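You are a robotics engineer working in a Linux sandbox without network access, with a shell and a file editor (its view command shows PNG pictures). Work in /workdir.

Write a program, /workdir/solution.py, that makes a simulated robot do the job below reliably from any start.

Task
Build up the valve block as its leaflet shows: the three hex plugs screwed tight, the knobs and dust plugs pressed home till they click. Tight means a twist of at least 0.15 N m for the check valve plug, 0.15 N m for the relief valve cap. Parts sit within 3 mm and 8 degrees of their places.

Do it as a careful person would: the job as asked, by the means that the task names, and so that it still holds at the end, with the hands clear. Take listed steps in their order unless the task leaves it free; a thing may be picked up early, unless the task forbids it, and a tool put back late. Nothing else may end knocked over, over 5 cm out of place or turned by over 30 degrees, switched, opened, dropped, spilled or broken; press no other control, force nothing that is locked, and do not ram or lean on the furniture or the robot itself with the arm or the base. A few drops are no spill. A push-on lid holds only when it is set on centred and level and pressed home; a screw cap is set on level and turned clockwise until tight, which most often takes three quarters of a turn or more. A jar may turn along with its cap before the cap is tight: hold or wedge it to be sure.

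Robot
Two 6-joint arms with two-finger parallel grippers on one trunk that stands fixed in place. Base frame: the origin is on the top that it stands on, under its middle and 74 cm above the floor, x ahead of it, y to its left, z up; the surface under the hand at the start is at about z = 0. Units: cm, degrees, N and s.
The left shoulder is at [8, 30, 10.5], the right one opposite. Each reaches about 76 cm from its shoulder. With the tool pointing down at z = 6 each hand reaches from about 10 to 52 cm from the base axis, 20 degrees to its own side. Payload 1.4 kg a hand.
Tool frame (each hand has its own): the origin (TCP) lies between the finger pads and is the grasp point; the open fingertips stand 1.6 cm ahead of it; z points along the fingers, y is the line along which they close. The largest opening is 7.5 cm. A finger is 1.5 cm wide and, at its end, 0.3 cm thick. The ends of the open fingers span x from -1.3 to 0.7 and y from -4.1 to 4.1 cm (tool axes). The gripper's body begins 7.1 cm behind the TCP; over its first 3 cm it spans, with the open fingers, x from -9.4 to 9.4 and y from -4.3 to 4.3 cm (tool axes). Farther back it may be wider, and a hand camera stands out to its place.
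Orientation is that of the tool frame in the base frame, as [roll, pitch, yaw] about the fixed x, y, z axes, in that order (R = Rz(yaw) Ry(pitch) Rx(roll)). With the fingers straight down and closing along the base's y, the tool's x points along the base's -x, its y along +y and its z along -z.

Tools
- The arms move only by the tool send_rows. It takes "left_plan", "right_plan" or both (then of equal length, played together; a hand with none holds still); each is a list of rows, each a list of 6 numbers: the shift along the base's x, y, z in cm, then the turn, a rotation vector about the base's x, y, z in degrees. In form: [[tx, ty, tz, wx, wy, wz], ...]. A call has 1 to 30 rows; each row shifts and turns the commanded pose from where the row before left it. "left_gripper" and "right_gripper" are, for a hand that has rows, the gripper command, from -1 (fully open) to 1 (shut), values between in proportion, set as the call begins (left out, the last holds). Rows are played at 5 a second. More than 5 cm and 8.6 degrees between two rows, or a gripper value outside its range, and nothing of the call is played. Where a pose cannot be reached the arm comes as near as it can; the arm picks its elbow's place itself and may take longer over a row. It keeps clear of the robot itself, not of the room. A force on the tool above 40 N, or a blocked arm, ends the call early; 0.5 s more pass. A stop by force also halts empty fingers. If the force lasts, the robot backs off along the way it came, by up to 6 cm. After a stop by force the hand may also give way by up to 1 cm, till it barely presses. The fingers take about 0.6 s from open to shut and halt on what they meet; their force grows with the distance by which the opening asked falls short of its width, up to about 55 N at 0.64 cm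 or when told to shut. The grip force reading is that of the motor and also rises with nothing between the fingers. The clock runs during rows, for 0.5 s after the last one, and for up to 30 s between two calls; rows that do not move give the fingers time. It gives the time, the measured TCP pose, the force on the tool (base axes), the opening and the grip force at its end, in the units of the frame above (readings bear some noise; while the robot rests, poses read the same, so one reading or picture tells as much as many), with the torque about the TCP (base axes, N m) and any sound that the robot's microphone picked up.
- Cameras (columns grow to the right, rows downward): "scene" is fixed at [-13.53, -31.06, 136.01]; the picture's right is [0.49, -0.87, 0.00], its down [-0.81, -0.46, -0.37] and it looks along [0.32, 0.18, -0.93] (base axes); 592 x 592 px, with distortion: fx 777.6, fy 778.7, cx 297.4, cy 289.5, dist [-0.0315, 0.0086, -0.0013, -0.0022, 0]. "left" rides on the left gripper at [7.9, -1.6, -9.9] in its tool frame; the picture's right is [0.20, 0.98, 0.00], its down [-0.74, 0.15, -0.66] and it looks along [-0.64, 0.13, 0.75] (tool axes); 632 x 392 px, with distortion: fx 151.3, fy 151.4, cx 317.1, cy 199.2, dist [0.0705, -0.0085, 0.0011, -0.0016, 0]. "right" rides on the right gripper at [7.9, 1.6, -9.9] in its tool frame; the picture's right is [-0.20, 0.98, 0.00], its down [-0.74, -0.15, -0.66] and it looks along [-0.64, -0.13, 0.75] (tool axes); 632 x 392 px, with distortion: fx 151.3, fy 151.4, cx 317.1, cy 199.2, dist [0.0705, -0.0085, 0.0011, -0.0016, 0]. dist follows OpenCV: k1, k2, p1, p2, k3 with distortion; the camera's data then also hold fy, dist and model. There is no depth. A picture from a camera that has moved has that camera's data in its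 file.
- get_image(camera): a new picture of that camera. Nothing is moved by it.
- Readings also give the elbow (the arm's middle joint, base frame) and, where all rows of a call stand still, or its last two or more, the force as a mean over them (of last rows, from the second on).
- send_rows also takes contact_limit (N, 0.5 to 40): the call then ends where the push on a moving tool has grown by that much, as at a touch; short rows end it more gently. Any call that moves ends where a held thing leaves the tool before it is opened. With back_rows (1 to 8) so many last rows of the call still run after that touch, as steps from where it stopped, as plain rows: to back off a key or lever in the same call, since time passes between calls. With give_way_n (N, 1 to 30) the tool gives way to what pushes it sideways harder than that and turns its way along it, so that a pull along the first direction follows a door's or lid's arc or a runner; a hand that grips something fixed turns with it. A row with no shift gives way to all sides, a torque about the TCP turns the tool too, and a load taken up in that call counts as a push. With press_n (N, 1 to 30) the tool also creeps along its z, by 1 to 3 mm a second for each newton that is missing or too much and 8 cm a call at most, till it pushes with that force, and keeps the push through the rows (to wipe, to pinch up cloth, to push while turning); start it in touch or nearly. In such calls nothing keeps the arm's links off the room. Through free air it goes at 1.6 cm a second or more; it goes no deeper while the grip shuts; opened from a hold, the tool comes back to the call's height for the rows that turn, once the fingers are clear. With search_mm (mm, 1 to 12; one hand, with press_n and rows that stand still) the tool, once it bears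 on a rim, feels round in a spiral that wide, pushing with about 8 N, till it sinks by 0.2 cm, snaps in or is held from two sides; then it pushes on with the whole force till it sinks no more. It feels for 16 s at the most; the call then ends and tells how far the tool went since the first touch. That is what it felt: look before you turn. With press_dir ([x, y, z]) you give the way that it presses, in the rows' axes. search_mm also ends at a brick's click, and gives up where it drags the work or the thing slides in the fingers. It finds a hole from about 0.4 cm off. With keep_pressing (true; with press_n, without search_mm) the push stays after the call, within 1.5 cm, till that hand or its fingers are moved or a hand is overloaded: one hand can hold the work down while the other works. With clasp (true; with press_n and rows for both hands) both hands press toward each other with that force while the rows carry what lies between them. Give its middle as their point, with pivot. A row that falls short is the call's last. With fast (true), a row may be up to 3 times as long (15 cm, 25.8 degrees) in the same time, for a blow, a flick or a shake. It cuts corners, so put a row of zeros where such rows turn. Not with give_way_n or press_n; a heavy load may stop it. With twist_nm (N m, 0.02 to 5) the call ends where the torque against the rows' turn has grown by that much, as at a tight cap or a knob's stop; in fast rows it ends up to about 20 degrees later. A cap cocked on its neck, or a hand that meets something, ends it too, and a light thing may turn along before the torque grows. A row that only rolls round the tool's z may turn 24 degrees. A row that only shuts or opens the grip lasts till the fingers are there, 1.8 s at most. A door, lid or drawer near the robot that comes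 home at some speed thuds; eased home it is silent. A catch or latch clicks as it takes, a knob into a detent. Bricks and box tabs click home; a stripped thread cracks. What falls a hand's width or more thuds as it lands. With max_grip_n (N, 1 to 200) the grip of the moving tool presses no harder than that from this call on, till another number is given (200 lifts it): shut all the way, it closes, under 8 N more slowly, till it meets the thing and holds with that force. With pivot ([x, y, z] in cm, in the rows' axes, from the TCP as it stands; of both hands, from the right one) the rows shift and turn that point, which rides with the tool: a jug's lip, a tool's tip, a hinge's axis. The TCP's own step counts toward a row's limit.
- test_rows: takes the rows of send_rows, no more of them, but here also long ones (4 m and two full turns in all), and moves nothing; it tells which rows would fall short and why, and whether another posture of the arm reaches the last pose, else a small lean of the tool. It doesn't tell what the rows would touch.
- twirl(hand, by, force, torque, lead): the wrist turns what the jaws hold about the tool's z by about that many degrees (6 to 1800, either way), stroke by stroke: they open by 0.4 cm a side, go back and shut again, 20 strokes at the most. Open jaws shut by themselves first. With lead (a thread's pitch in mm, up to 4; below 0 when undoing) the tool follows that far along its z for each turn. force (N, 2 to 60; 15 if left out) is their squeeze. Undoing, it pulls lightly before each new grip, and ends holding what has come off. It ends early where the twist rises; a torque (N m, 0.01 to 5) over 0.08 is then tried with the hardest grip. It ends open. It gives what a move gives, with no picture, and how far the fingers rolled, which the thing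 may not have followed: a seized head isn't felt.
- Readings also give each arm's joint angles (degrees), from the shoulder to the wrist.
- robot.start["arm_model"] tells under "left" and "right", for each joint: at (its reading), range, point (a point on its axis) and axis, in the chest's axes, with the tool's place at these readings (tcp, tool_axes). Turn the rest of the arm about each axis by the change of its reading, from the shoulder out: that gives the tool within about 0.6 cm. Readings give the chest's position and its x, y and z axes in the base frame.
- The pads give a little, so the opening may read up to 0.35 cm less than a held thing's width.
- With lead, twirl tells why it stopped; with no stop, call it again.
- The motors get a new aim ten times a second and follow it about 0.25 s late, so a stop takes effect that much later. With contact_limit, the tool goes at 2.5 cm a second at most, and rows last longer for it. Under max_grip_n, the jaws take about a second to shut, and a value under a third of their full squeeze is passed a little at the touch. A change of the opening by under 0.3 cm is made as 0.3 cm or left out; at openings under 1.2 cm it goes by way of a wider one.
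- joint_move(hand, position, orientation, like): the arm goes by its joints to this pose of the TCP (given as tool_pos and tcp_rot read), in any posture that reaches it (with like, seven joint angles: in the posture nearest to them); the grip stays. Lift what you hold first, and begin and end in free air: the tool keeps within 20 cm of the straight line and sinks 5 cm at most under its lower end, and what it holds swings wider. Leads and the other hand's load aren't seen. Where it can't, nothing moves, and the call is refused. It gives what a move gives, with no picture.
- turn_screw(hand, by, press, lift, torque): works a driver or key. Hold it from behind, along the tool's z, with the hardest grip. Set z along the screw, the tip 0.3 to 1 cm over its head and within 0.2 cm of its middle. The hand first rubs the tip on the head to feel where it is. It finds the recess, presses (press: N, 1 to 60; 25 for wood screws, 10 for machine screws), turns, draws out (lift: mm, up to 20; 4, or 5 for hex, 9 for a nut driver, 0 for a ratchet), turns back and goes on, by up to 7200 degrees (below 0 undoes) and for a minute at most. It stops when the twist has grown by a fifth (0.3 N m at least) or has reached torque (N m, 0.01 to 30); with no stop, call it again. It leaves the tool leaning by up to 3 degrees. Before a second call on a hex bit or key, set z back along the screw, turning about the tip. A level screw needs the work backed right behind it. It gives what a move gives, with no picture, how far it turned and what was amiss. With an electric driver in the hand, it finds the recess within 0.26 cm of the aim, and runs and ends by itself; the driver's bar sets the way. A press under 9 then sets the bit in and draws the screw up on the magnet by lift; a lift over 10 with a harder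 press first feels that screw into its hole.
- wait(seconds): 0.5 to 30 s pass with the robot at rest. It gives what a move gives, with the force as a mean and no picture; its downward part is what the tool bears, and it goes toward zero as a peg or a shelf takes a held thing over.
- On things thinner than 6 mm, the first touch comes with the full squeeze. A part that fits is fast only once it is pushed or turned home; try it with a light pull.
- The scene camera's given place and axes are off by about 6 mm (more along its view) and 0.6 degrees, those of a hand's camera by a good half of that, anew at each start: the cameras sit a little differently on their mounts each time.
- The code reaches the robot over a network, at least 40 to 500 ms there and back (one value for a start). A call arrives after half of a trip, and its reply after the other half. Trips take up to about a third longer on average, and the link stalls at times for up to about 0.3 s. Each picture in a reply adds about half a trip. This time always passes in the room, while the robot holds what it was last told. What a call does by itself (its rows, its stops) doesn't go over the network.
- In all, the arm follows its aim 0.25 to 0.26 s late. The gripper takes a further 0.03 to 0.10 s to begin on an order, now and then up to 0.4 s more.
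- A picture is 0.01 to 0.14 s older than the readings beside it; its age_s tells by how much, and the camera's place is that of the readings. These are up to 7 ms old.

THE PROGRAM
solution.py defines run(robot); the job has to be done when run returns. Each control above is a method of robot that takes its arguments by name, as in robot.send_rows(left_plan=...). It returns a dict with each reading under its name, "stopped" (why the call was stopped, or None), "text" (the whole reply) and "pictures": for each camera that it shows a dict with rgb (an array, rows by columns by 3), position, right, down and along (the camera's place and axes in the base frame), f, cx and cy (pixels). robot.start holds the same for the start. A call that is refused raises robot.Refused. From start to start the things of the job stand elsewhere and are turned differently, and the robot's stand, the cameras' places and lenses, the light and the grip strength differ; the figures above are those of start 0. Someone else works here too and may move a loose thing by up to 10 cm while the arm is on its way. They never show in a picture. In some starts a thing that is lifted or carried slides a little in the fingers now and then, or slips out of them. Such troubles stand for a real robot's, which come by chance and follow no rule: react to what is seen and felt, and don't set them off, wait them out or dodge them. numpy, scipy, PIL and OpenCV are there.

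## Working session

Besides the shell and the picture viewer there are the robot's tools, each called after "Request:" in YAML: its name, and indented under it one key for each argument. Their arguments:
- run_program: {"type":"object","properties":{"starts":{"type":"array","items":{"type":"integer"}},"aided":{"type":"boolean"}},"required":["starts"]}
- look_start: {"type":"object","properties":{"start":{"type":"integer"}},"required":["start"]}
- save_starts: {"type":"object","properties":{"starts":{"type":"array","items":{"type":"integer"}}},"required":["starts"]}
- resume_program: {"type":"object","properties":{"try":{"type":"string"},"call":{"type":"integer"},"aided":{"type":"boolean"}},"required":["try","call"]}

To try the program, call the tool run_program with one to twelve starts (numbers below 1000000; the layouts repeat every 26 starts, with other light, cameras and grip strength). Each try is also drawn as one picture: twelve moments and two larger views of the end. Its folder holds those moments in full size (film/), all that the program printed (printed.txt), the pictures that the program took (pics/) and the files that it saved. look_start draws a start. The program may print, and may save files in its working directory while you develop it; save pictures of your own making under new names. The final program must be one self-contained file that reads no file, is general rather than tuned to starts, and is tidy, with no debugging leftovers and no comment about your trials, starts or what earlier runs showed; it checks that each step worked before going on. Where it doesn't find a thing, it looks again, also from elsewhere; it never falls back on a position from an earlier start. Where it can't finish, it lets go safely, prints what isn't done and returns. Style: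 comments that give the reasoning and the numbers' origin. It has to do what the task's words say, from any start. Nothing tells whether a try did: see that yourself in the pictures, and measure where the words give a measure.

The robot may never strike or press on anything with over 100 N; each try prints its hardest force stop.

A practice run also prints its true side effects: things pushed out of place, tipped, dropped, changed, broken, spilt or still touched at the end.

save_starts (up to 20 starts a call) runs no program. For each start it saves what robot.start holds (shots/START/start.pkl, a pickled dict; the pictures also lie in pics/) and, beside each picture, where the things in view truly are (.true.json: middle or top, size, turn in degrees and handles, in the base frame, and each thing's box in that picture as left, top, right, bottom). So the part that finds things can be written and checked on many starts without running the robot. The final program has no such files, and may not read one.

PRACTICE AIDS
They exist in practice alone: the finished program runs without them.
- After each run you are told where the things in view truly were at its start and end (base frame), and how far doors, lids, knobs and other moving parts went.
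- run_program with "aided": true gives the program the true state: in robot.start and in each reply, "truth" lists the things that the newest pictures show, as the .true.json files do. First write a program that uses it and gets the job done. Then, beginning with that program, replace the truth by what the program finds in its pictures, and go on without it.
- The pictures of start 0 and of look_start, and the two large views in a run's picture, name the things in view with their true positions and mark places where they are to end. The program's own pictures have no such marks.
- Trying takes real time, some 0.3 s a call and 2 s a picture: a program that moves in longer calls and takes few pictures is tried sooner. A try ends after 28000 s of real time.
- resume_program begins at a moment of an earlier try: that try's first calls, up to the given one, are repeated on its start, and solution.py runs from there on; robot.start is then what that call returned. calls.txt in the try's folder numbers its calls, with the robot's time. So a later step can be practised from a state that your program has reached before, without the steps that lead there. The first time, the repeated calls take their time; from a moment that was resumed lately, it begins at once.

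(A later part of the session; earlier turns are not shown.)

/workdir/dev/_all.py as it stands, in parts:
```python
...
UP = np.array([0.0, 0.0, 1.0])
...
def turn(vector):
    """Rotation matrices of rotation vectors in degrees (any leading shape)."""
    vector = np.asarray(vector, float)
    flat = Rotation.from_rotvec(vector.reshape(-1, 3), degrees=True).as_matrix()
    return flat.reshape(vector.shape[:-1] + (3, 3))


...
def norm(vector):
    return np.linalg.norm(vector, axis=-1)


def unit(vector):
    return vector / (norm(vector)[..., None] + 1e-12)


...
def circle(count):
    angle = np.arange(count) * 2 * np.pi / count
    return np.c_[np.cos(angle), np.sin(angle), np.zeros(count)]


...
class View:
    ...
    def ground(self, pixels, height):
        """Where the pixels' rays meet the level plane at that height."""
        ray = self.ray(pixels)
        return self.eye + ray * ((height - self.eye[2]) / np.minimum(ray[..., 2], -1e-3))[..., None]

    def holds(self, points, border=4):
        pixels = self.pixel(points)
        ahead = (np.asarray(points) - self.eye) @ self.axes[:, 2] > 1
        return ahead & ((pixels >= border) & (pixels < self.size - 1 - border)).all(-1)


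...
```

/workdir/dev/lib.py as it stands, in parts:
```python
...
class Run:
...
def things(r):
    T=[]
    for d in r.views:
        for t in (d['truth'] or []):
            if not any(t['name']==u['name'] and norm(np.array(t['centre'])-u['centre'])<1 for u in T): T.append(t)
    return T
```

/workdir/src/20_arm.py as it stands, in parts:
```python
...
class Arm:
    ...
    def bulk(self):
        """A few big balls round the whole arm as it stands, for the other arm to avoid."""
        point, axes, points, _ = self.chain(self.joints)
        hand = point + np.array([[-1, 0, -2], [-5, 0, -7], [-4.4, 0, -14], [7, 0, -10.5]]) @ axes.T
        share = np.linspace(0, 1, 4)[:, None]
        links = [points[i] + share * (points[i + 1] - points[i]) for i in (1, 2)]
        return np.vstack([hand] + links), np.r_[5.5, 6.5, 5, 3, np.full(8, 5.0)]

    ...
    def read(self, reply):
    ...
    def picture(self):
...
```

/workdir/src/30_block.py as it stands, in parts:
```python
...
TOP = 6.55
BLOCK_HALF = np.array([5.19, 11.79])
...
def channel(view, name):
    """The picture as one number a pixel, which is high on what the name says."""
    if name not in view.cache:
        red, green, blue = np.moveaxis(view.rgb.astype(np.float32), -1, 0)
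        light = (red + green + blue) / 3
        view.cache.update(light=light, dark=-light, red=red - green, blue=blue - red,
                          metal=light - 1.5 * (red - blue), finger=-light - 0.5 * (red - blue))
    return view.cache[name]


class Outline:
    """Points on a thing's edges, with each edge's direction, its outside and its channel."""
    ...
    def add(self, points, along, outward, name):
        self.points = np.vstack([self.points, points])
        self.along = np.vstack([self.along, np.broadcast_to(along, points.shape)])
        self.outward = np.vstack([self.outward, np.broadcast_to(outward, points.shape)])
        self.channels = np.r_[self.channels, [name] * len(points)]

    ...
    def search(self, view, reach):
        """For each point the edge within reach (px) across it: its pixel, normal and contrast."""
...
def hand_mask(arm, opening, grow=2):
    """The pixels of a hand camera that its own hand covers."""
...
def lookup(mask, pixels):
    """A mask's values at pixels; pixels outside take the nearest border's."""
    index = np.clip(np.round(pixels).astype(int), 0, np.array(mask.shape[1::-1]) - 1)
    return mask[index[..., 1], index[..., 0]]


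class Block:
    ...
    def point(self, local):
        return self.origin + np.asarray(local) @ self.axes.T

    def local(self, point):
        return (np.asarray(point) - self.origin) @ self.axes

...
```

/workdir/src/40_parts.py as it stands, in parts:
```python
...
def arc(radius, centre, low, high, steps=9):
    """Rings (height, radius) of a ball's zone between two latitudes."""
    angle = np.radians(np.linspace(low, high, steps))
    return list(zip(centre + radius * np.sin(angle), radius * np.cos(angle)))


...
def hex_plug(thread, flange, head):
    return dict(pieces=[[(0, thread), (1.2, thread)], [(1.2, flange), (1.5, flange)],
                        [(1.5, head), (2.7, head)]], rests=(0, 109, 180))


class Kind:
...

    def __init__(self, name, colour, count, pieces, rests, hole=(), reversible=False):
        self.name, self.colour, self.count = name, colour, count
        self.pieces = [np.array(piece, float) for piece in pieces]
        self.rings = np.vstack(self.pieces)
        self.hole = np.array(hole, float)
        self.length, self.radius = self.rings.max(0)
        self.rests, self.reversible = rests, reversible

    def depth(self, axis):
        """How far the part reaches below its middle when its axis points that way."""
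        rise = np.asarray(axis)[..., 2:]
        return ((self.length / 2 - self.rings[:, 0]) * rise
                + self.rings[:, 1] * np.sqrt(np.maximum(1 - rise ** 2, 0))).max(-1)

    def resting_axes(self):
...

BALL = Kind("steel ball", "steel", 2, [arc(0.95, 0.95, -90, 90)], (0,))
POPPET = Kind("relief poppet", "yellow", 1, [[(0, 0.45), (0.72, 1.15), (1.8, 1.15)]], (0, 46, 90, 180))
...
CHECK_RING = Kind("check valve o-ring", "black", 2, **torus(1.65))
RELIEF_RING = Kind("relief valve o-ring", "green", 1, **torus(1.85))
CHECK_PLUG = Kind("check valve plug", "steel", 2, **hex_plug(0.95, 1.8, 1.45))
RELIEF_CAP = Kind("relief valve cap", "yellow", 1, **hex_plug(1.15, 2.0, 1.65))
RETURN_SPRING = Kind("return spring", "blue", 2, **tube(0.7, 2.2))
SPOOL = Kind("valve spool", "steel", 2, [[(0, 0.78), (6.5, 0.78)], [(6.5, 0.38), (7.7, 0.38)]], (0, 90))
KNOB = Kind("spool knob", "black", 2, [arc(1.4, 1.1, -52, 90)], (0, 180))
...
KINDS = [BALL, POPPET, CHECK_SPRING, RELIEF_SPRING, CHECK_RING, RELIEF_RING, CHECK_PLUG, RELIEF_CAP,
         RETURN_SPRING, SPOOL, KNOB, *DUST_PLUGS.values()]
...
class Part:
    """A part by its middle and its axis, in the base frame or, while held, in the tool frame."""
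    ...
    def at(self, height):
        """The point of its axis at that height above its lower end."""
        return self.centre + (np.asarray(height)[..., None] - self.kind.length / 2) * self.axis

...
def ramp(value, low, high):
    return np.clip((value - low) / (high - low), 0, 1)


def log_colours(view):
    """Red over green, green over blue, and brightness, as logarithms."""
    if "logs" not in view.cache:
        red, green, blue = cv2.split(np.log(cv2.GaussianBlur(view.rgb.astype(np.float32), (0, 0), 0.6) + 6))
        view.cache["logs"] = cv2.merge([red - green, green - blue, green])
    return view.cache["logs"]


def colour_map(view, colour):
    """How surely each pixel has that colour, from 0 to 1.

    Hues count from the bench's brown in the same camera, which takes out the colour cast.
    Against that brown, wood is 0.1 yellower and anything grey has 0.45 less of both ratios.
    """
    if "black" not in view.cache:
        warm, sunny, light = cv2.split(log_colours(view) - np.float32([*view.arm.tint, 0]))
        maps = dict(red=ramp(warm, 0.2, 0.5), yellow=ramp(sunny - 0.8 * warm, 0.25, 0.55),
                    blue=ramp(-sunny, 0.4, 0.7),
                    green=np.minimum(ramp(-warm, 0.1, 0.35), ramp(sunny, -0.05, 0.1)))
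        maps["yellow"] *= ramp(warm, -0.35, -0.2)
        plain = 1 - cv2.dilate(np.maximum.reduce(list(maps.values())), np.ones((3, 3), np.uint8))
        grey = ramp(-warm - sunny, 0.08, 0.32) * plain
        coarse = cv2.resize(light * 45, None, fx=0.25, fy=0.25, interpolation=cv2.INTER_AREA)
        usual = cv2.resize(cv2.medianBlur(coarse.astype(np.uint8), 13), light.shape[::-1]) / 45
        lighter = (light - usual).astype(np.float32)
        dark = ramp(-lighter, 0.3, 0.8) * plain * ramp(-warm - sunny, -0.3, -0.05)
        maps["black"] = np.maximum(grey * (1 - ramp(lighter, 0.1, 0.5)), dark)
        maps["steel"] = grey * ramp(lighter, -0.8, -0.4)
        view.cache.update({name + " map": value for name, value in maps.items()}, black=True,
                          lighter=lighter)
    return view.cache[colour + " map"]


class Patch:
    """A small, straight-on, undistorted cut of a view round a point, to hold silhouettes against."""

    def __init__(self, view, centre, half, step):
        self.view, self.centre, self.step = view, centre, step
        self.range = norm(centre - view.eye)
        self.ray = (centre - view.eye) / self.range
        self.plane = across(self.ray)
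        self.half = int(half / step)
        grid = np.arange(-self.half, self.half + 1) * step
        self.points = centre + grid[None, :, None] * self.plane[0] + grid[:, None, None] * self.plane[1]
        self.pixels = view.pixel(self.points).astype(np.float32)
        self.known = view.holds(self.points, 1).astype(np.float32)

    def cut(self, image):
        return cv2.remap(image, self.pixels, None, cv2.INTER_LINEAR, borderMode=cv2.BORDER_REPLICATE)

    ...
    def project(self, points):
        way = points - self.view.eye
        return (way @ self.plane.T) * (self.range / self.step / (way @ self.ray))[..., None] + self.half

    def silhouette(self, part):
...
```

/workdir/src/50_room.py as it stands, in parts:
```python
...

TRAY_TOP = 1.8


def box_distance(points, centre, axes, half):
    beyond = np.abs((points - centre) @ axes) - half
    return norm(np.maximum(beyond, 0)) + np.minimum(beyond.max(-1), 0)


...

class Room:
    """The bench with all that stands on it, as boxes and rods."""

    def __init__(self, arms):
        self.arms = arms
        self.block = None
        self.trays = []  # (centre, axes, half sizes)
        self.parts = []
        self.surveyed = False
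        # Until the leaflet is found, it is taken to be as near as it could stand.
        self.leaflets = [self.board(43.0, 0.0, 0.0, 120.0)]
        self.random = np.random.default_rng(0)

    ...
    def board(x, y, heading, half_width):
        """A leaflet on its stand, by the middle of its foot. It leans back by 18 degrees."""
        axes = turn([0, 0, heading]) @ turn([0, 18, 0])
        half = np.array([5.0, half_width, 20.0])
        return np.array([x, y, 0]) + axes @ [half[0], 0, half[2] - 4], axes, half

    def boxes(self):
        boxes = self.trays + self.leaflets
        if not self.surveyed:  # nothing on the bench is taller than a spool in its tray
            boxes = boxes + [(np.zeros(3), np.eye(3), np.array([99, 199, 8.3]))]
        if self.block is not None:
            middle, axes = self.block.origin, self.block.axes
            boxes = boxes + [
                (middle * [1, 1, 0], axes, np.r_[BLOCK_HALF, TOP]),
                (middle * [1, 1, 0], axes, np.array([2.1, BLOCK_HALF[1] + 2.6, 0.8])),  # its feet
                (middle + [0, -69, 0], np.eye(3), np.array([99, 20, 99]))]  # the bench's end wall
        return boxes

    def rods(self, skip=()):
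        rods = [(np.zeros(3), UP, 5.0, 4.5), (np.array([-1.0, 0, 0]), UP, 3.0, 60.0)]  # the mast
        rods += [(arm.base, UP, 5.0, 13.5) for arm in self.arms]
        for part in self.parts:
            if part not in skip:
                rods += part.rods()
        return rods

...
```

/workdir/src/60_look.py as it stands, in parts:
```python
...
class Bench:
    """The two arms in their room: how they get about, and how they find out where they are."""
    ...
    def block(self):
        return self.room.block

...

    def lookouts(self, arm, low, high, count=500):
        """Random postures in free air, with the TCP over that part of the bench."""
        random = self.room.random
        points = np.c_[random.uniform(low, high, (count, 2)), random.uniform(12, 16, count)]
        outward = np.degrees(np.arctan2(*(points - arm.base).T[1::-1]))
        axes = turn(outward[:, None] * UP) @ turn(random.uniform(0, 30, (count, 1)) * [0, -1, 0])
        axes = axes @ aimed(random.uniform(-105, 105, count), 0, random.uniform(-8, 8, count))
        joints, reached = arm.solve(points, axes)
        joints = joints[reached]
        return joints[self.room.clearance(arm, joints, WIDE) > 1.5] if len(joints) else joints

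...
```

View /workdir/v/a.png

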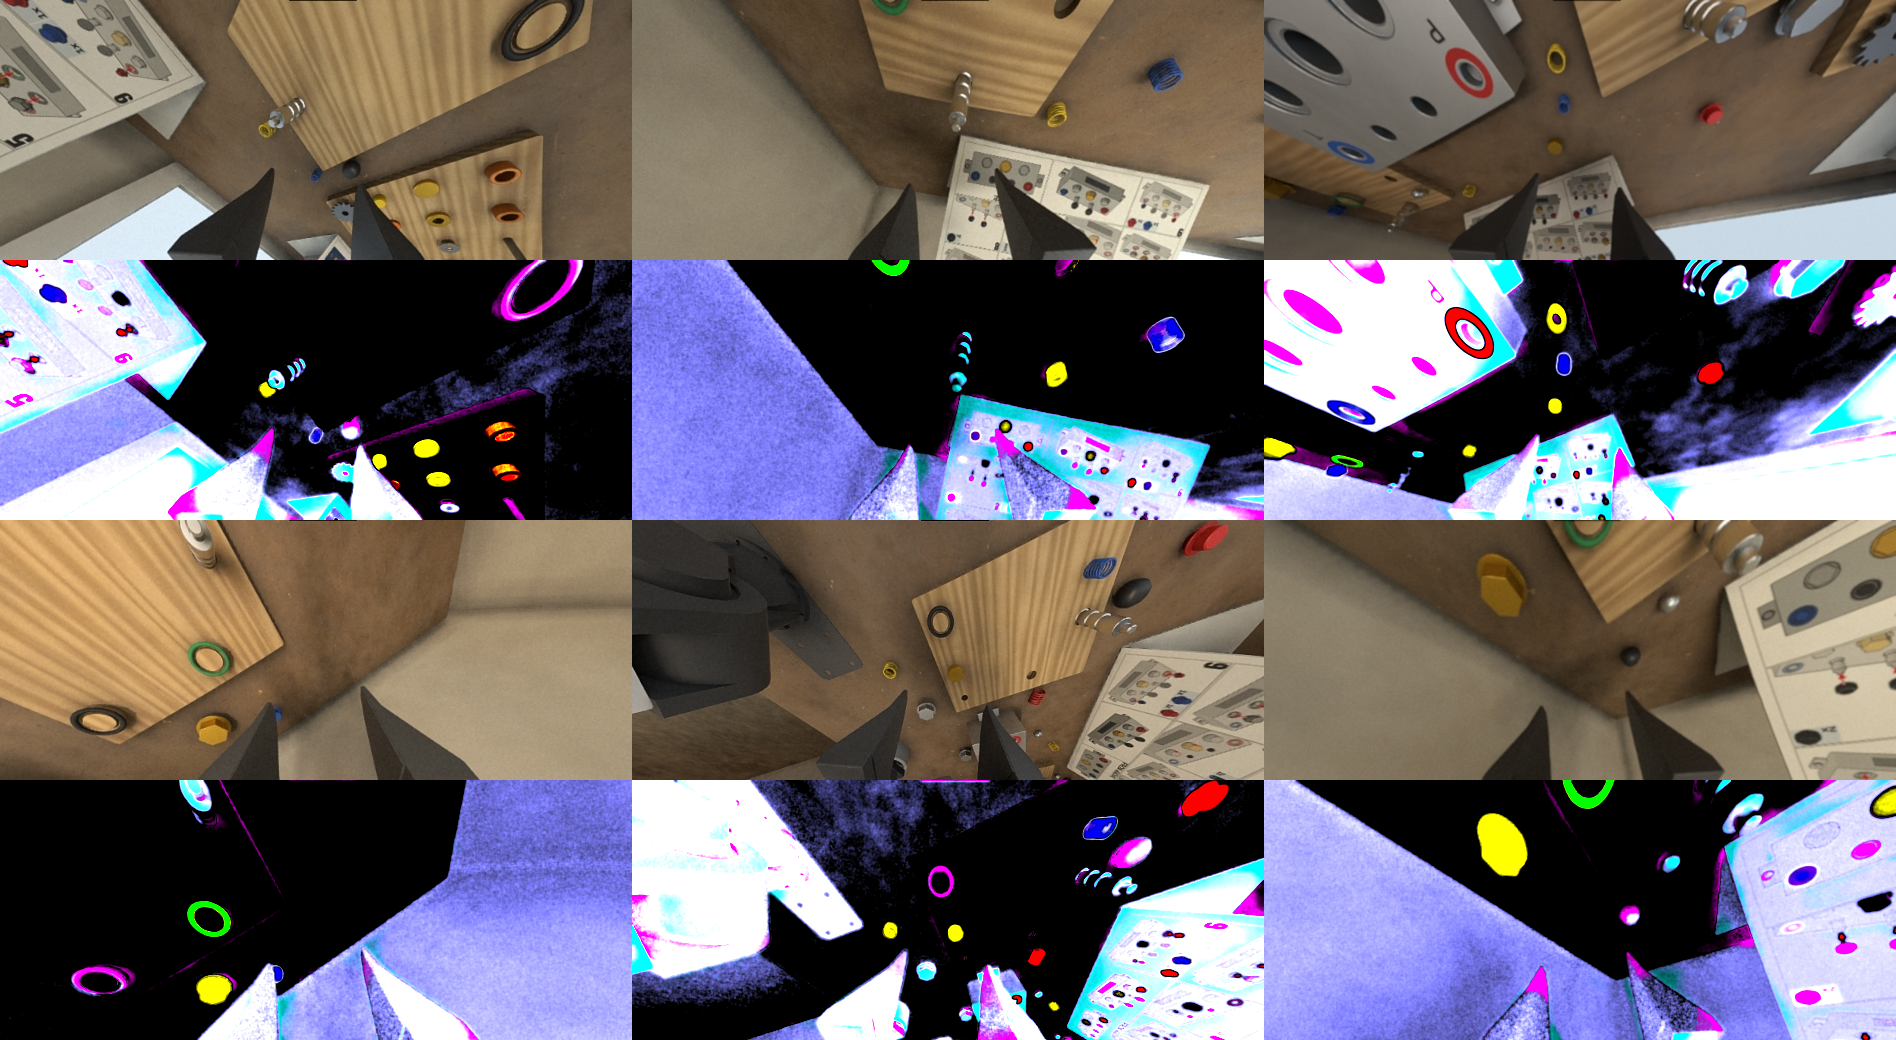

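```bash
cd /workdir; python - <<'E'
def edit(p,pairs):
    s=open(p).read()
    for a,b in pairs:
        assert s.count(a)==1,(p,a)
        s=s.replace(a,b)
    open(p,'w').write(s)
s=open('src/40_parts.py').read()
i=s.index('    if "black" not in view.cache:'); j=s.index('class Patch:')
s=s[:i]+'''    if "maps" not in view.cache:
        warm, sunny, light = cv2.split(log_colours(view) - np.float32([*view.arm.tint, 0]))
        maps = dict(red=ramp(warm, 0.2, 0.5), blue=ramp(-sunny, 0.4, 0.7),
                    yellow=ramp(sunny - 0.8 * warm, 0.25, 0.55) * ramp(warm, -0.35, -0.2),
                    green=np.minimum(ramp(-warm, 0.1, 0.35), ramp(sunny, -0.05, 0.1)))
        # The fringe of a blue or green part passes through grey.
        plain = 1 - cv2.dilate(np.maximum(maps["blue"], maps["green"]), np.ones((7, 7), np.uint8))
        pale = -warm - sunny
        sheen = np.clip(surroundings(pale + 2) - 2, -0.05, 0.14)
        grey = ramp(pale - 0.8 * sheen, 0.06, 0.28) * plain
        lighter = light - surroundings(light)
        dark = ramp(-lighter, 0.3, 0.8) * plain * ramp(pale, -0.3, -0.05)
        maps.update(black=np.maximum(grey * (1 - ramp(lighter, 0.1, 0.5)), dark),
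                    steel=grey * ramp(lighter, -0.8, -0.4), lighter=lighter,
                    pale=ramp(pale, 0.08, 0.25), wood=ramp(sunny, -0.02, 0.12))
        view.cache["maps"] = maps
    return view.cache["maps"][colour]


'''+s[j:]
s=s.replace('''def colour_map(''','''def surroundings(image):
    """The median over some 50 pixels of an image with values from 0 to 5.6."""
    coarse = cv2.resize(image * 45, None, fx=0.25, fy=0.25, interpolation=cv2.INTER_AREA)
    median = cv2.medianBlur(np.clip(coarse + 0.5, 0, 255).astype(np.uint8), 13)
    return cv2.resize(median.astype(np.float32), image.shape[::-1]) / 45


def colour_map(''')
open('src/40_parts.py','w').write(s)
edit('src/30_block.py',[('''finger=-light - 0.5 * (red - blue))''','''finger=-light - 0.5 * (red - blue),
                          wood=red + green - 1.5 * blue)''')])
edit('src/50_room.py',[('''TRAY_TOP = 1.8
''','''TRAY_TOP = 1.8
TRAY_HALF = np.array([11.0, 9.0, TRAY_TOP])
KIT_HALF = np.array([12.1, 11.6, TRAY_TOP])  # the tray of another kit, which stands to the left
FOOT_HALF = np.array([2.1, BLOCK_HALF[1] + 2.6, 0.8])  # the block's two feet
'''),
('''class Room:''','''def meets_box(eye, rays, reach, centre, axes, half):
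    """Which rays from the eye enter a box within that reach."""
    rays, eye = rays @ axes, (eye - centre) @ axes
    ends = np.stack([-half - eye, half - eye]) / np.where(rays == 0, 1e-9, rays)[..., None, :]
    enter, leave = ends.min(-2).max(-1), ends.max(-2).min(-1)
    return (enter < leave) & (leave > 0) & (enter < reach)


class Room:'''),
('''        self.parts = []
''','''        self.kit = []
        self.parts = []
'''),
('''self.trays + self.leaflets''','''self.trays + self.kit + self.leaflets'''),
('''np.array([2.1, BLOCK_HALF[1] + 2.6, 0.8])),  # its feet''','''FOOT_HALF),'''),
('''    def rods(self, skip=()):''','''    def level(self, point):
        """The height of what a part at that place stands on."""
        flat = np.r_[point[:2], 0]
        return max([0.0] + [half[2] for centre, axes, half in self.boxes()
                            if half[2] < 8 and box_distance(flat, centre, axes, half) < 0])

    def unclear(self, view, points, level, grey=False):
        """Where a view cannot tell about parts that stand on that level.

        That is where something is in front, and for grey parts also where grey things are behind.
        """
        way = points - view.eye
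        reach, rays = norm(way), unit(way)
        if grey:
            reach = np.maximum(reach, (level - view.eye[2]) / np.minimum(rays[..., 2], -1e-3) + 0.3)
        unclear = lookup(view.hidden, view.pixel(points)) > 0
        middle = points.reshape(-1, 3).mean(0)
        cone = (rays @ unit(middle - view.eye)).min()
        plates = [(arm.base, np.eye(3), np.array([3.9, 10.3, 0.5])) for arm in self.arms]
        for box in self.boxes() + plates:
            if box[2][2] > level + 0.1 and not (grey and any(box is tray for tray in self.trays)):
                unclear |= meets_box(view.eye, rays, reach, box[0], box[1], box[2] + 0.15 * grey)
        for tray in self.trays if grey and level < 1 else ():
            unclear |= meets_box(view.eye, rays, norm(way), *tray)
        for centre, radius in zip(*view.bulk):
            along = rays @ (centre - view.eye)
            unclear |= ((norm(centre - view.eye) ** 2 - along ** 2 < radius ** 2)
                        & (along > 0) & (along < reach + radius * grey))
        return unclear

    def rods(self, skip=()):''')])
edit('src/50_room.py',[('''        middle = points.reshape(-1, 3).mean(0)
        cone = (rays @ unit(middle - view.eye)).min()
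''','')])
edit('src/20_arm.py',[('''        share = np.linspace(0, 1, 4)[:, None]
        links = [points[i] + share * (points[i + 1] - points[i]) for i in (1, 2)]
        return np.vstack([hand] + links), np.r_[5.5, 6.5, 5, 3, np.full(8, 5.0)]''',
'''        share = np.linspace(0, 1, 6)[:, None]
        links = [points[i] + share * (points[i + 1] - points[i]) for i in (1, 2)]
        foot = self.base + [[0, 0, 1], [0, 0, 5]]
        return np.vstack([hand, foot] + links), np.r_[5.5, 6.5, 5, 3, np.full(14, 5.0)]''')])
E
cat > src/55_find.py <<'E'
# ---------------------------------------------------------------------------------------------
# Finding the trays, the leaflet and the loose parts
# ---------------------------------------------------------------------------------------------

GREYS = ("steel", "black")
SPOOL_HOLE = np.array([8.7, 0.0, 0.0])  # in a tray's frame
PEGS = [np.array([x, y, 0.0]) for x in (-8.7, 2.9) for y in (6.2, -6.2)]


def bench_tint(views, block):
    """The bare bench's hue in one camera's views, taken before and behind the block."""
    spots = block.point([[x, y, -TOP] for x in (-15, -13, -11, 10, 12, 14) for y in range(-14, 15, 2)])
    samples = []
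    for view in views:
        pixels = view.pixel(spots[view.holds(spots)])
        samples.append(lookup(log_colours(view), pixels[lookup(view.hidden, pixels) == 0]))
    return np.median(np.vstack(samples), axis=0)[:2]


class Plan:
    """A colour map of all views, laid on a level plane and seen from above."""

    STEP = 0.4

    def __init__(self, room, views, colour, height):
        self.corner = np.array([4.0, room.block.origin[1] - 50])
        x, y = np.meshgrid(np.arange(0, 58, self.STEP), np.arange(0, 120, self.STEP))
        points = np.stack([x + self.corner[0], y + self.corner[1], np.full(x.shape, height)], -1)
        total, self.weight = np.zeros(x.shape), np.zeros(x.shape)
        for view in views:
            way = points - view.eye
            pixels = view.pixel(points)
            seen = view.holds(points) & (lookup(view.hidden, pixels) == 0) & ~meets_box(
                view.eye, unit(way), norm(way), room.block.origin * [1, 1, 0], room.block.axes,
                np.r_[BLOCK_HALF, TOP] + 0.3)
            weight = seen * (way[..., 2] * 400 / norm(way) ** 3) ** 2
            total += weight * lookup(colour_map(view, colour), pixels)
            self.weight += weight
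        self.values = total / (self.weight + 1e-9)

    def best_fit(self, points, signs, low, high, headings):
        """The place and heading at which the map is high at some points and low at the others."""
        signed = np.where(self.weight > 0.003, self.values - 0.5, 0).astype(np.float32)
        first, last = ((np.array(end) - self.corner) / self.STEP for end in (low, high))
        best = (-np.inf,)
        for heading in headings:
            cells = np.round((points @ turn([0, 0, heading]).T)[:, :2] / self.STEP).astype(int)
            half = np.abs(cells).max(0)
            kernel = np.zeros(2 * half[::-1] + 1, np.float32)
            np.add.at(kernel, tuple((cells + half).T[::-1]), signs)
            score = cv2.filter2D(signed, -1, kernel, borderType=cv2.BORDER_CONSTANT)
            score = score[int(first[1]):int(last[1]), int(first[0]):int(last[0])]
            cell = np.array(np.unravel_index(score.argmax(), score.shape)[::-1]) + first.astype(int)
            best = max(best, (score.max() / len(points), *(cell * self.STEP + self.corner), heading))
        return best[1:]


def tray_outline(half):
    outline = Outline()
    for side in (0, 1):
        normal, along = np.eye(3)[side], np.eye(3)[1 - side]
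        run = np.linspace(-1, 1, 30)[:, None] * (half[1 - side] - 0.6) * along + TRAY_TOP * UP
        for sign in (-1, 1):
            outline.add(run + sign * half[side] * normal, along, sign * normal, "wood")
    return outline


def fit_tray(views, half, place):
    """A tray as a box, its edges fitted to all views from a rough place (x, y, heading)."""
    outline, place = tray_outline(half), np.array(place, float)

    def posed(trial):
        return outline.posed(np.r_[trial[:2], 0], turn([0, 0, trial[2]]))

    for reach in (6, 3, 2):
        now, edges = posed(place), []
        for view in views:
            found, normal, contrast = now.search(view, reach)
            use = (view.holds(now.points) & (lookup(view.hidden, found) == 0) & (contrast > 0.06)
                   & (norm(now.points - view.eye) < 36))
            if use.any():
                edges.append((view, use, found[use], normal[use]))

        def misfit(trial):
            points = posed(trial).points
            return np.concatenate([(trial - place) * 0.3] + [
                ((view.pixel(points[use]) - found) * normal).sum(1)
                for view, use, found, normal in edges])

        place = least_squares(misfit, place, loss="cauchy", f_scale=reach / 3).x
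    return np.r_[place[:2], 0], turn([0, 0, place[2]]), half


def find_furniture(room, views):
    """Puts the three trays and the two leaflets into the room."""
    y = room.block.origin[1]
    wood, trays = Plan(room, views, "wood", TRAY_TOP), []
    for half, low, high in ((TRAY_HALF, 15, 36), (TRAY_HALF, -40, -15), (KIT_HALF, 46, 62)):
        outline = tray_outline(half)
        gaps = np.array([-2.0, -1.2, -0.4, 0.4, 1.2, 2.0])
        points = outline.points + gaps[:, None, None] * outline.outward
        place = wood.best_fit(points.reshape(-1, 3), np.repeat(-np.sign(gaps), len(outline.points)),
                              (18, y + low), (44, y + high), np.arange(-24, 25, 2))
        trays.append(fit_tray(views, half, place))
    room.trays, (middle, axes, half) = trays[:2], trays[2]
    # The other kit's parts are low along its near side, with tall shafts farther off.
    room.kit = [trays[2], (middle, axes, np.r_[half[:2] - 0.7, 4.0]),
                (middle + axes @ [0, 7, 0], axes, np.array([half[0], 6.0, 10.5]))]
    gaps = np.array([-2.0, -1.2, -0.4, 0.4, 1.2, 2.0])
    foot = np.array([[gap, side, 0] for gap in gaps for side in np.linspace(-20.5, 20.5, 60)])
    place = Plan(room, views, "pale", 0.0).best_fit(foot, np.sign(foot[:, 0]), (38, y - 14),
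                                                    (58, y + 14), np.arange(-16, 17, 1))
    room.leaflets = [room.board(*place, 22.0), room.board(middle[0] + 15, middle[1] + 22, 0, 26.0)]
    room.surveyed = True


class Finder:
    """Keeps the room's list of loose parts true to the pictures."""

    def __init__(self, room):
        self.room = room

    def patches(self, views, centre, level, colour, half, step, most, skip=None):
        """Cuts of the views that show a place best, with what cannot be told there blanked."""
        grey = colour in GREYS and level < TOP - 0.5
        probes = centre + np.vstack([np.zeros(3), 0.7 * circle(6)])
        worth = []
        for view in views:
            way = centre - view.eye
            if norm(way) < 40 and view.holds(centre, 3):
                clear = 1 - self.room.unclear(view, probes, level, grey).mean()
                if clear > 0.5:
                    worth.append((clear / norm(way), view))
        patches = []
        for _, view in sorted(worth, key=lambda pair: -pair[0])[:most]:
            patch = Patch(view, centre, half, step)
            coarse = self.room.unclear(view, patch.points[::2, ::2], level, grey).astype(np.float32)
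            patch.known *= 1 - cv2.resize(coarse, patch.known.shape)
            for part in self.room.parts:
                way = part.centre - view.eye
                near = norm(np.cross(unit(way), patch.ray)) * patch.range < half + part.kind.length
                alike = part.kind.colour == colour or grey and part.kind.colour in GREYS
                if part is not skip and near and (alike or norm(way) < patch.range):
                    patch.known *= 1 - cv2.dilate(patch.silhouette(part), np.ones((3, 3)))
            patches.append(patch)
        return patches

    @staticmethod
    def evidence(patch, kind):
        """What each pixel adds if it is inside the part's silhouette.

        Polished steel mirrors the bench in places, so less of it needs to look grey.
        """
        if kind not in patch.evidence:
            share = patch.cut(colour_map(patch.view, kind.colour))
            patch.evidence[kind] = (share - kind.faint) * patch.known * patch.step ** 2
        return patch.evidence[kind]

    def identify(self, views, spot, level, colour, kinds=None):
        """The kind and resting pose that explain most of that colour at a spot in the views."""
        kinds = kinds or [kind for kind in KINDS if kind.colour == colour
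                          or {kind.colour, colour} <= set(GREYS)]
        centre = np.r_[spot[:2], level + 1.1]
        half = max(max(kind.length / 2, kind.radius) for kind in kinds) + 1.6
        patches = self.patches(views, centre, level, colour, half, 0.12, 3)
        shifts = np.array([[x, y, 0] for x in np.arange(-1, 1.1, 0.2) for y in np.arange(-1, 1.1, 0.2)])
        best, most = None, 0.0
        for kind in kinds if patches else ():
            for axis in kind.resting_axes():
                part = Part(kind, np.r_[spot[:2], level + kind.depth(axis)], axis)
                gain, area = np.zeros(len(shifts)), 0.0
                for patch in patches:
                    shape = patch.silhouette(part)
                    gains = cv2.matchTemplate(self.evidence(patch, kind), shape[11:-11, 11:-11], cv2.TM_CCORR)
                    # Views from far apart agree only to about 0.25 cm.
                    gains = (gains + 3 * cv2.dilate(gains, np.ones((5, 5)))) / 4
                    gain += lookup(gains, patch.project(part.centre + shifts) - patch.project(part.centre) + 11)
                    area += shape.sum() * patch.step ** 2
                if gain.max() > most:
                    most = gain.max()
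                    best = Part(kind, part.centre + shifts[gain.argmax()], axis,
                                most / area / (1 - kind.faint))
                    best.gain, best.looks = most / len(patches), len(patches)
        return best

    def seeds(self, view):
        """Spots (colour, place, level) at which the view shows something of a part's size."""
        for colour in ("red", "blue", "green", "yellow", "black", "steel"):
            mask = ((colour_map(view, colour) > 0.55) & (view.hidden == 0)).astype(np.uint8)
            _, _, stats, centres = cv2.connectedComponentsWithStats(mask)
            for area, pixel in zip(stats[1:, cv2.CC_STAT_AREA], centres[1:]):
                if not 8 <= area < 4000:
                    continue
                rays = view.ray(pixel + np.array([[0, 0], [1, 0], [0, 1]]))
                solid = norm(np.cross(rays[1] - rays[0], rays[2] - rays[0]))
                for level in (0.0, TRAY_TOP):
                    spot = view.ground(pixel, level + 1.1)
                    size = area * solid * norm(spot - view.eye) ** 2
                    if (0.35 < size < 18 and norm(spot - view.eye) < 36 and spot[0] > -2
                            and abs(self.room.level(spot) - level) < 1 and not self.off_limits(spot)
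                            and not self.room.unclear(view, spot[None], level, colour in GREYS)[0]):
                        yield colour, spot, self.room.level(spot)

    def off_limits(self, spot):
        return any(box_distance(spot * [1, 1, 0], *box) < 0 for box in self.room.kit[:1] + self.room.leaflets)

    def explained(self, view, colour, spot):
        ray = unit(spot - view.eye)
        for part in self.room.parts:
            if part.kind.colour == colour or {part.kind.colour, colour} <= set(GREYS):
                balls = part.balls()
                aside = norm(np.cross(balls[:, :3] - view.eye, ray)).min()
                if aside < part.kind.radius + 0.35:
                    return True
        return False

    def discover(self, fresh, views):
        """Adds the parts that the fresh views show and the list does not hold yet."""
        found = []
        for view in fresh:
            for colour, spot, level in self.seeds(view):
                tried = any(norm(spot - other) < 0.7 and colour == shade for shade, other, _, _ in found)
                if not tried and not self.explained(view, colour, spot):
                    found.append((colour, spot, view, self.identify(views, spot, level, colour)))
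        found = [entry for entry in found if entry[3] is not None]
        for colour, spot, view, part in sorted(found, key=lambda entry: -entry[3].gain * entry[3].match):
            if part.match > 0.25 and not self.explained(view, colour, spot) and all(
                    norm(part.centre - other.centre) > 1.2 for other in self.room.parts):
                self.room.parts.append(part)

    def look_in_trays(self, views):
        """Spools stand in a hole of their tray, and O-rings hang on its pegs."""
        for middle, axes, _ in self.room.trays:
            places = [(SPOOL, SPOOL_HOLE, 0.6)] + [
                (kind, peg, 2.6) for peg in PEGS for kind in (CHECK_RING, RELIEF_RING)]
            for kind, place, level in places:
                spot = middle + axes @ place
                part = self.identify(views, spot, max(level, TRAY_TOP), kind.colour, [kind], level)
                if part is not None and part.match > 0.2:
                    self.room.parts.append(part)
E
python - <<'E'
def edit(p,pairs):
    s=open(p).read()
    for a,b in pairs:
        assert s.count(a)==1,(p,a)
        s=s.replace(a,b)
    open(p,'w').write(s)
edit('/workdir/src/55_find.py',[('level, colour, kinds=None):','level, colour, kinds=None, foot=None):'),
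('''                part = Part(kind, np.r_[spot[:2], level + kind.depth(axis)], axis)''','''                part = Part(kind, np.r_[spot[:2], (foot or level) + kind.depth(axis)], axis)'''),
('''            for axis in kind.resting_axes():''','''            for axis in [UP] if foot else kind.resting_axes():'''),
('''        centre = np.r_[spot[:2], level + 1.1]''','''        centre = np.r_[spot[:2], foot + kinds[0].length / 2 if foot else level + 1.1]'''),
('''spot, max(level, TRAY_TOP), kind.colour''','''spot, TRAY_TOP, kind.colour''')])
edit('/workdir/src/40_parts.py',[('hole=(), reversible=False):','hole=(), reversible=False, faint=0.5):'),
('''        self.rests, self.reversible = rests, reversible''','''        self.rests, self.reversible, self.faint = rests, reversible, faint'''),
('''[arc(0.95, 0.95, -90, 90)], (0,))''','''[arc(0.95, 0.95, -90, 90)], (0,), faint=0.25)'''),
('''**hex_plug(0.95, 1.8, 1.45))''','''**hex_plug(0.95, 1.8, 1.45), faint=0.4)'''),
('''(7.7, 0.38)]], (0, 90))''','''(7.7, 0.38)]], (0, 90), faint=0.22)'''),
('''        self.known = view''','''        self.evidence = {}
        self.known = view''')])
edit('/workdir/src/60_look.py',[('''    def lookouts(''','''    def snap(self, arm):
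        """A hand's picture, with what its own hand and the rest of the robot hide in it."""
        return self.furnish(arm.picture())

    def furnish(self, view):
        view.hidden = hand_mask(view.arm, view.opening)
        bulks = [[column[4 * (arm is view.arm):] for column in arm.bulk()] for arm in self.arms]
        mast = [np.outer([0, 4, 8, 12, 16, 20], UP), np.array([5.6, 5.6, 3.5, 3.5, 3.5, 3.5])]
        view.bulk = [np.concatenate(column) for column in zip(mast, *bulks)]
        return view

    def lookouts(''')])
E
cat >> dev/lib.py <<'E'
def bench(r):
    """Bench with the run's final calibration and all views furnished"""
    b=Bench.__new__(Bench); b.arms=list(r.arms.values()); b.room=Room(b.arms); b.room.block=r.block; b.views=[]; b.able=b.arms
    for n,d in r.vd.items():
        last=[e for e in r.log[:d['call']] if 'left_tool_pos' in e[2]]
        for a in b.arms:
            if last: a.read(last[-1][2])
        b.views.append(b.furnish(r.view(n)))
    for a in b.arms: a.tint=bench_tint([v for v in b.views if v.arm is a],r.block)
    return b
RUNS=[(9,4),(9,12)]+[(10,s) for s in (26,34,41,43,45,50)]
E
cd dev; cat > p2.py <<'E'
from lib import *
import time
for rn in RUNS:
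    r=Run(rn); b=bench(r); V=[v for v in b.views if v.opening>7]; t0=time.time(); find_furniture(b.room,V); t1=time.time()
    hd=lambda A:round(float(np.degrees(np.arctan2(A[1,0],A[0,0]))),1)
    print(rn,[(r.block.local(c)[:2].round(1).tolist(),hd(A)) for c,A,h in b.room.trays+b.room.kit[:1]+b.room.leaflets[:1]])
    F=Finder(b.room); F.look_in_trays(V); F.discover(V,V); print('   time',round(t1-t0,1),round(time.time()-t1,1),len(b.room.parts))
    T=things(r); off=np.array([26.3,round(r.block.origin[1]/5)*5,TOP]); used=set()
    for p in b.room.parts:
        c=r.block.local(p.centre)+off; t=min(T,key=lambda t:norm(c-t['centre'])); d=c-t['centre']; tilt=round(np.degrees(np.arccos(p.axis[2])))
        if norm(d)<1.5:
            used.add(id(t)); ok=p.kind.name.endswith(t['name']) and (abs(tilt-t['tilt'])<10 or p.kind is BALL)
            if not ok or norm(d)>.45 or p.match<.45: print('     ' if ok else '  BAD',p.kind.name,tilt,'|',t['name'],t['tilt'],d,round(p.match,2),round(p.gain,2),p.looks)
        else: print('  extra',p.kind.name,tilt,c,round(p.match,2),round(p.gain,2),p.looks)
    for t in T:
        if id(t) not in used: print('  MISSED',t['name'],t['centre'])
E
python p2.py
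```

```text
(9, 4) [([4.8, 26.2], -0.1), ([4.9, -26.2], -0.4), ([6.8, 52.7], 0.4), ([32.0, 1.6], -7.0)]
   time 1.7 10.8 19
      check valve o-ring 0 | check valve o-ring 0 [0.06 0.12 0.  ] 0.36 0.55 3
      relief valve o-ring 0 | relief valve o-ring 0 [0.47 0.2  0.  ] 0.74 1.3 3
  extra relief valve cap 0 [ 37.76 -39.3    1.35] 0.94 5.82 3
  extra check valve plug 0 [ 41.82 -62.43   3.15] 0.65 3.79 3
      check valve plug 0 | check valve plug 0 [ 0.03  0.65 -0.05] 0.63 3.53 3
  extra spool knob 180 [ 17.86 -69.8    1.25] 0.82 2.43 3
  extra blue dust plug 0 [ 40.71 -30.7    1.15] 0.83 1.89 3
  BAD red dust plug 180 | dust plug 0 [ 0.18  0.24 -0.05] 0.78 1.81 3
  BAD valve spool 90 | steel ball 0 [-0.83 -0.92 -0.22] 0.38 3.02 3
  BAD relief poppet 90 | check spring 0 [0.19 0.3  0.15] 0.72 1.39 3
  BAD spool knob 0 | spool knob 52 [ 0.06  0.29 -0.15] 0.52 1.51 3
  extra valve spool 90 [20.75 48.46  0.78] 0.31 2.41 1
      return spring 0 | return spring 0 [0.44 0.2  0.  ] 0.57 0.78 3
  extra valve spool 90 [46.6  -1.66  0.78] 0.25 1.75 3
      return spring 0 | return spring 0 [0.18 0.09 0.  ] 0.35 0.32 3
  MISSED valve spool [39.7, -4.0, 4.5]
  MISSED check valve o-ring [22.3, -62.6, 2.9]
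  MISSED valve spool [39.7, -56.4, 4.5]
(9, 12) [([5.5, 25.6], -2.2), ([5.4, -27.7], 2.0), ([7.6, 52.4], 0.2), ([31.8, -7.2], -6.0)]
   time 1.3 8.1 16
      valve spool 0 | valve spool 0 [ 0.21  0.12 -0.05] 0.34 1.57 3
  extra relief valve cap 0 [ 25.18 -51.6    1.35] 0.79 4.63 3
  BAD spool knob 180 | spool knob 0 [ 0.32  0.11 -0.05] 0.84 2.49 3
  BAD red dust plug 180 | dust plug 0 [ 0.17  0.29 -0.05] 0.9 2.07 3
  BAD spool knob 0 | spool knob 180 [-0.26  0.32 -0.05] 0.76 2.19 3
  BAD relief poppet 90 | check spring 0 [0.23 0.06 0.15] 0.76 1.39 3
      steel ball 0 | steel ball 0 [ 0.22  0.38 -0.05] 0.4 0.77 3
  extra steel ball 0 [45.67 13.53  0.95] 0.28 0.54 2
      return spring 0 | return spring 0 [-0.04  0.12  0.  ] 0.34 0.4 3
  MISSED return spring [39.9, 19.9, 2.9]
  MISSED valve spool [40.2, 15.2, 4.5]
  MISSED check valve o-ring [23.2, -44.3, 2.9]
  MISSED check valve plug [41.9, 28.1, 1.7]
  MISSED check valve o-ring [23.1, 22.2, 2.9]
(10, 26) [([4.9, 26.1], -0.1), ([4.7, -26.2], 0.1), ([7.3, 52.5], 0.0), ([31.6, 0.9], 5.0)]
   time 1.3 7.1 18
      valve spool 0 | valve spool 0 [ 0.43  0.33 -0.05] 0.28 1.3 3
      check valve o-ring 0 | check valve o-ring 0 [0.24 0.15 0.  ] 0.22 0.35 3
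      valve spool 0 | valve spool 0 [ 0.23  0.23 -0.05] 0.35 1.79 3
  extra relief valve cap 0 [ 16.68 -25.56   1.35] 0.94 5.7 3
  BAD spool knob 180 | spool knob 0 [ 0.17 -0.04 -0.05] 0.88 2.59 3
  BAD red dust plug 180 | dust plug 0 [ 0.08  0.11 -0.05] 0.8 1.82 3
  BAD relief poppet 90 | check spring 0 [0.17 0.32 0.15] 0.68 1.33 3
      check valve plug 109 | check valve plug 109 [0.26 0.3  0.11] 0.43 1.98 3
      steel ball 0 | steel ball 0 [ 0.62  0.16 -0.05] 0.56 1.07 3
  BAD relief poppet 90 | check spring 0 [ 0.07 -0.03  0.15] 0.56 1.07 3
      steel ball 0 | steel ball 0 [ 0.09  0.38 -0.05] 0.43 0.82 3
  MISSED return spring [32.5, 8.5, 1.1]
  MISSED check valve o-ring [22.3, -32.6, 2.9]
(10, 34) [([4.8, 26.2], -0.3), ([4.9, -25.4], -0.7), ([7.3, 52.7], 0.0), ([31.5, -2.3], 0.0)]
   time 1.2 7.4 19
      valve spool 0 | valve spool 0 [ 0.31  0.2  -0.05] 0.22 1.2 3
      check valve o-ring 0 | check valve o-ring 0 [0.13 0.25 0.  ] 0.29 0.44 3
      valve spool 0 | valve spool 0 [ 0.13  0.14 -0.05] 0.22 1.25 3
  extra check valve plug 0 [18.04 -8.36  1.35] 0.97 5.86 3
  extra relief valve cap 0 [ 33.28 -50.66   1.35] 0.96 5.68 3
  extra valve spool 90 [19.85 -7.31  0.78] 0.48 3.91 3
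  extra spool knob 0 [ 49.33 -44.23   1.25] 0.75 2.17 3
      relief spring 90 | relief spring 90 [0.24 0.48 0.08] 0.72 2.23 3
  BAD relief poppet 90 | check spring 0 [0.14 0.42 0.15] 0.75 1.46 3
  BAD relief poppet 90 | check spring 0 [0.13 0.13 0.15] 0.66 1.32 3
      steel ball 0 | steel ball 0 [ 0.46  0.46 -0.05] 0.64 1.23 3
  extra blue dust plug 110 [ 22.09 -23.76   1.15] 0.57 1.22 3
      return spring 0 | return spring 0 [0.11 0.28 0.  ] 0.31 0.45 3
  MISSED check valve o-ring [22.5, -41.7, 2.9]
  MISSED return spring [23.1, -33.1, 2.9]
(10, 41) [([4.9, 26.1], -0.1), ([4.7, -26.2], 0.6), ([7.8, 52.6], -0.1), ([32.9, -5.0], -3.0)]
   time 1.5 8.0 19
      valve spool 0 | valve spool 0 [ 0.61  0.29 -0.05] 0.28 1.63 3
      check valve o-ring 0 | check valve o-ring 0 [0.43 0.16 0.  ] 0.5 0.76 3
      valve spool 0 | valve spool 0 [ 0.43  0.23 -0.05] 0.23 1.27 3
  extra relief valve cap 0 [ 14.86 -33.5    1.35] 0.92 5.53 3
  BAD spool knob 180 | spool knob 0 [ 0.63  0.25 -0.05] 0.87 2.58 3
  BAD red dust plug 180 | dust plug 0 [ 0.19 -0.05 -0.05] 0.9 2.07 3
  extra blue dust plug 0 [ 13.8  -45.74   1.15] 0.83 1.82 3
      relief poppet 46 | relief poppet 46 [ 0.24  0.41 -0.05] 0.78 1.72 3
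  BAD spool knob 180 | spool knob 0 [ 0.18  0.19 -0.05] 0.64 1.9 3
  BAD relief poppet 90 | check spring 0 [ 0.36 -0.08  0.15] 0.67 1.26 3
  BAD relief poppet 0 | check spring 0 [ 0.14  0.21 -0.1 ] 0.58 1.31 3
      steel ball 0 | steel ball 0 [ 0.45  0.71 -0.05] 0.55 1.06 3
      return spring 0 | return spring 0 [0.65 0.13 0.  ] 0.27 0.38 3
  MISSED check valve o-ring [22.3, -42.6, 2.9]
(10, 43) [([3.7, 28.4], -7.2), ([4.4, -26.2], -0.1), ([7.3, 52.6], -0.5), ([31.4, 6.9], -5.0)]
   time 1.7 7.7 18
      valve spool 0 | valve spool 0 [ 0.19  0.12 -0.05] 0.44 2.08 3
      valve spool 0 | valve spool 0 [-0.06  0.25 -0.05] 0.38 1.73 3
      check valve o-ring 0 | check valve o-ring 0 [-0.05  0.21  0.  ] 0.34 0.51 3
  extra relief valve cap 0 [39.55  0.83  1.35] 0.79 4.74 3
  extra check valve plug 0 [ 21.82 -40.05   1.35] 0.78 4.53 3
  extra spool knob 0 [ 15.96 -23.78   1.25] 0.86 2.48 3
  BAD red dust plug 180 | dust plug 0 [ 0.32  0.16 -0.05] 0.91 1.98 3
  extra blue dust plug 180 [17.67 -1.03  1.15] 0.81 1.84 3
  BAD relief poppet 90 | check spring 0 [0.23 0.24 0.15] 0.76 1.52 3
      return spring 0 | return spring 0 [-0.18  0.29  0.  ] 0.36 0.24 3
  MISSED return spring [33.7, 27.2, 2.9]
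  MISSED steel ball [45.6, -12.6, 1.0]
(10, 45) [([-0.9, 27.7], 1.1), ([4.8, -26.3], -0.3), ([7.2, 52.5], -0.1), ([31.1, -2.6], 3.0)]
   time 1.4 6.9 20
      valve spool 0 | valve spool 0 [ 0.47  0.42 -0.05] 0.35 1.69 3
      check valve o-ring 0 | check valve o-ring 0 [-0.16  0.12 -0.  ] 0.28 0.43 3
      valve spool 0 | valve spool 0 [ 0.27  0.32 -0.05] 0.3 1.33 3
      check valve o-ring 0 | check valve o-ring 0 [ 0.05  0.15 -0.  ] 0.21 0.32 3
  extra relief valve cap 0 [ 27.24 -39.82   1.35] 0.94 5.6 3
  BAD spool knob 180 | spool knob 0 [ 0.07  0.23 -0.05] 0.88 2.58 3
  BAD check valve plug 0 | check valve plug 15 [ 0.34  0.31 -0.15] 0.58 3.38 3
  BAD relief poppet 46 | relief poppet 0 [0.3  0.08 0.05] 0.81 1.73 3
  extra blue dust plug 72 [ 34.97 -43.44   1.22] 0.73 1.63 3
  BAD relief poppet 90 | check spring 0 [0.41 0.21 0.15] 0.76 1.39 3
  extra spool knob 180 [ 17.98 -25.33   1.25] 0.49 1.46 3
(10, 50) [([5.1, 26.1], -1.4), ([4.6, -26.3], 0.2), ([7.4, 52.6], -0.2), ([32.3, 1.8], 5.0)]
   time 1.3 6.6 19
      valve spool 0 | valve spool 0 [ 0.59  0.35 -0.05] 0.38 1.95 3
      check valve o-ring 0 | check valve o-ring 0 [0.39 0.19 0.  ] 0.42 0.62 3
      valve spool 0 | valve spool 0 [-0.1   0.11 -0.05] 0.33 1.64 3
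      spool knob 0 | spool knob 0 [ 0.4   0.24 -0.05] 0.84 2.42 3
      red dust plug 0 | dust plug 0 [-0.05  0.45 -0.05] 0.9 2.09 3
  BAD red dust plug 72 | relief spring 90 [0.15 0.28 0.22] 0.8 1.85 3
  BAD relief poppet 90 | check spring 0 [0.27 0.21 0.15] 0.82 1.48 3
  BAD relief poppet 90 | check spring 0 [-0.35  0.13  0.15] 0.69 1.32 3
      steel ball 0 | steel ball 0 [ 0.24  0.28 -0.05] 0.37 0.72 3
  extra spool knob 180 [ 31.54 -13.11   1.25] 0.26 0.77 1
  MISSED return spring [40.4, -6.0, 1.1]
  MISSED check valve o-ring [22.3, -37.6, 2.9]
```

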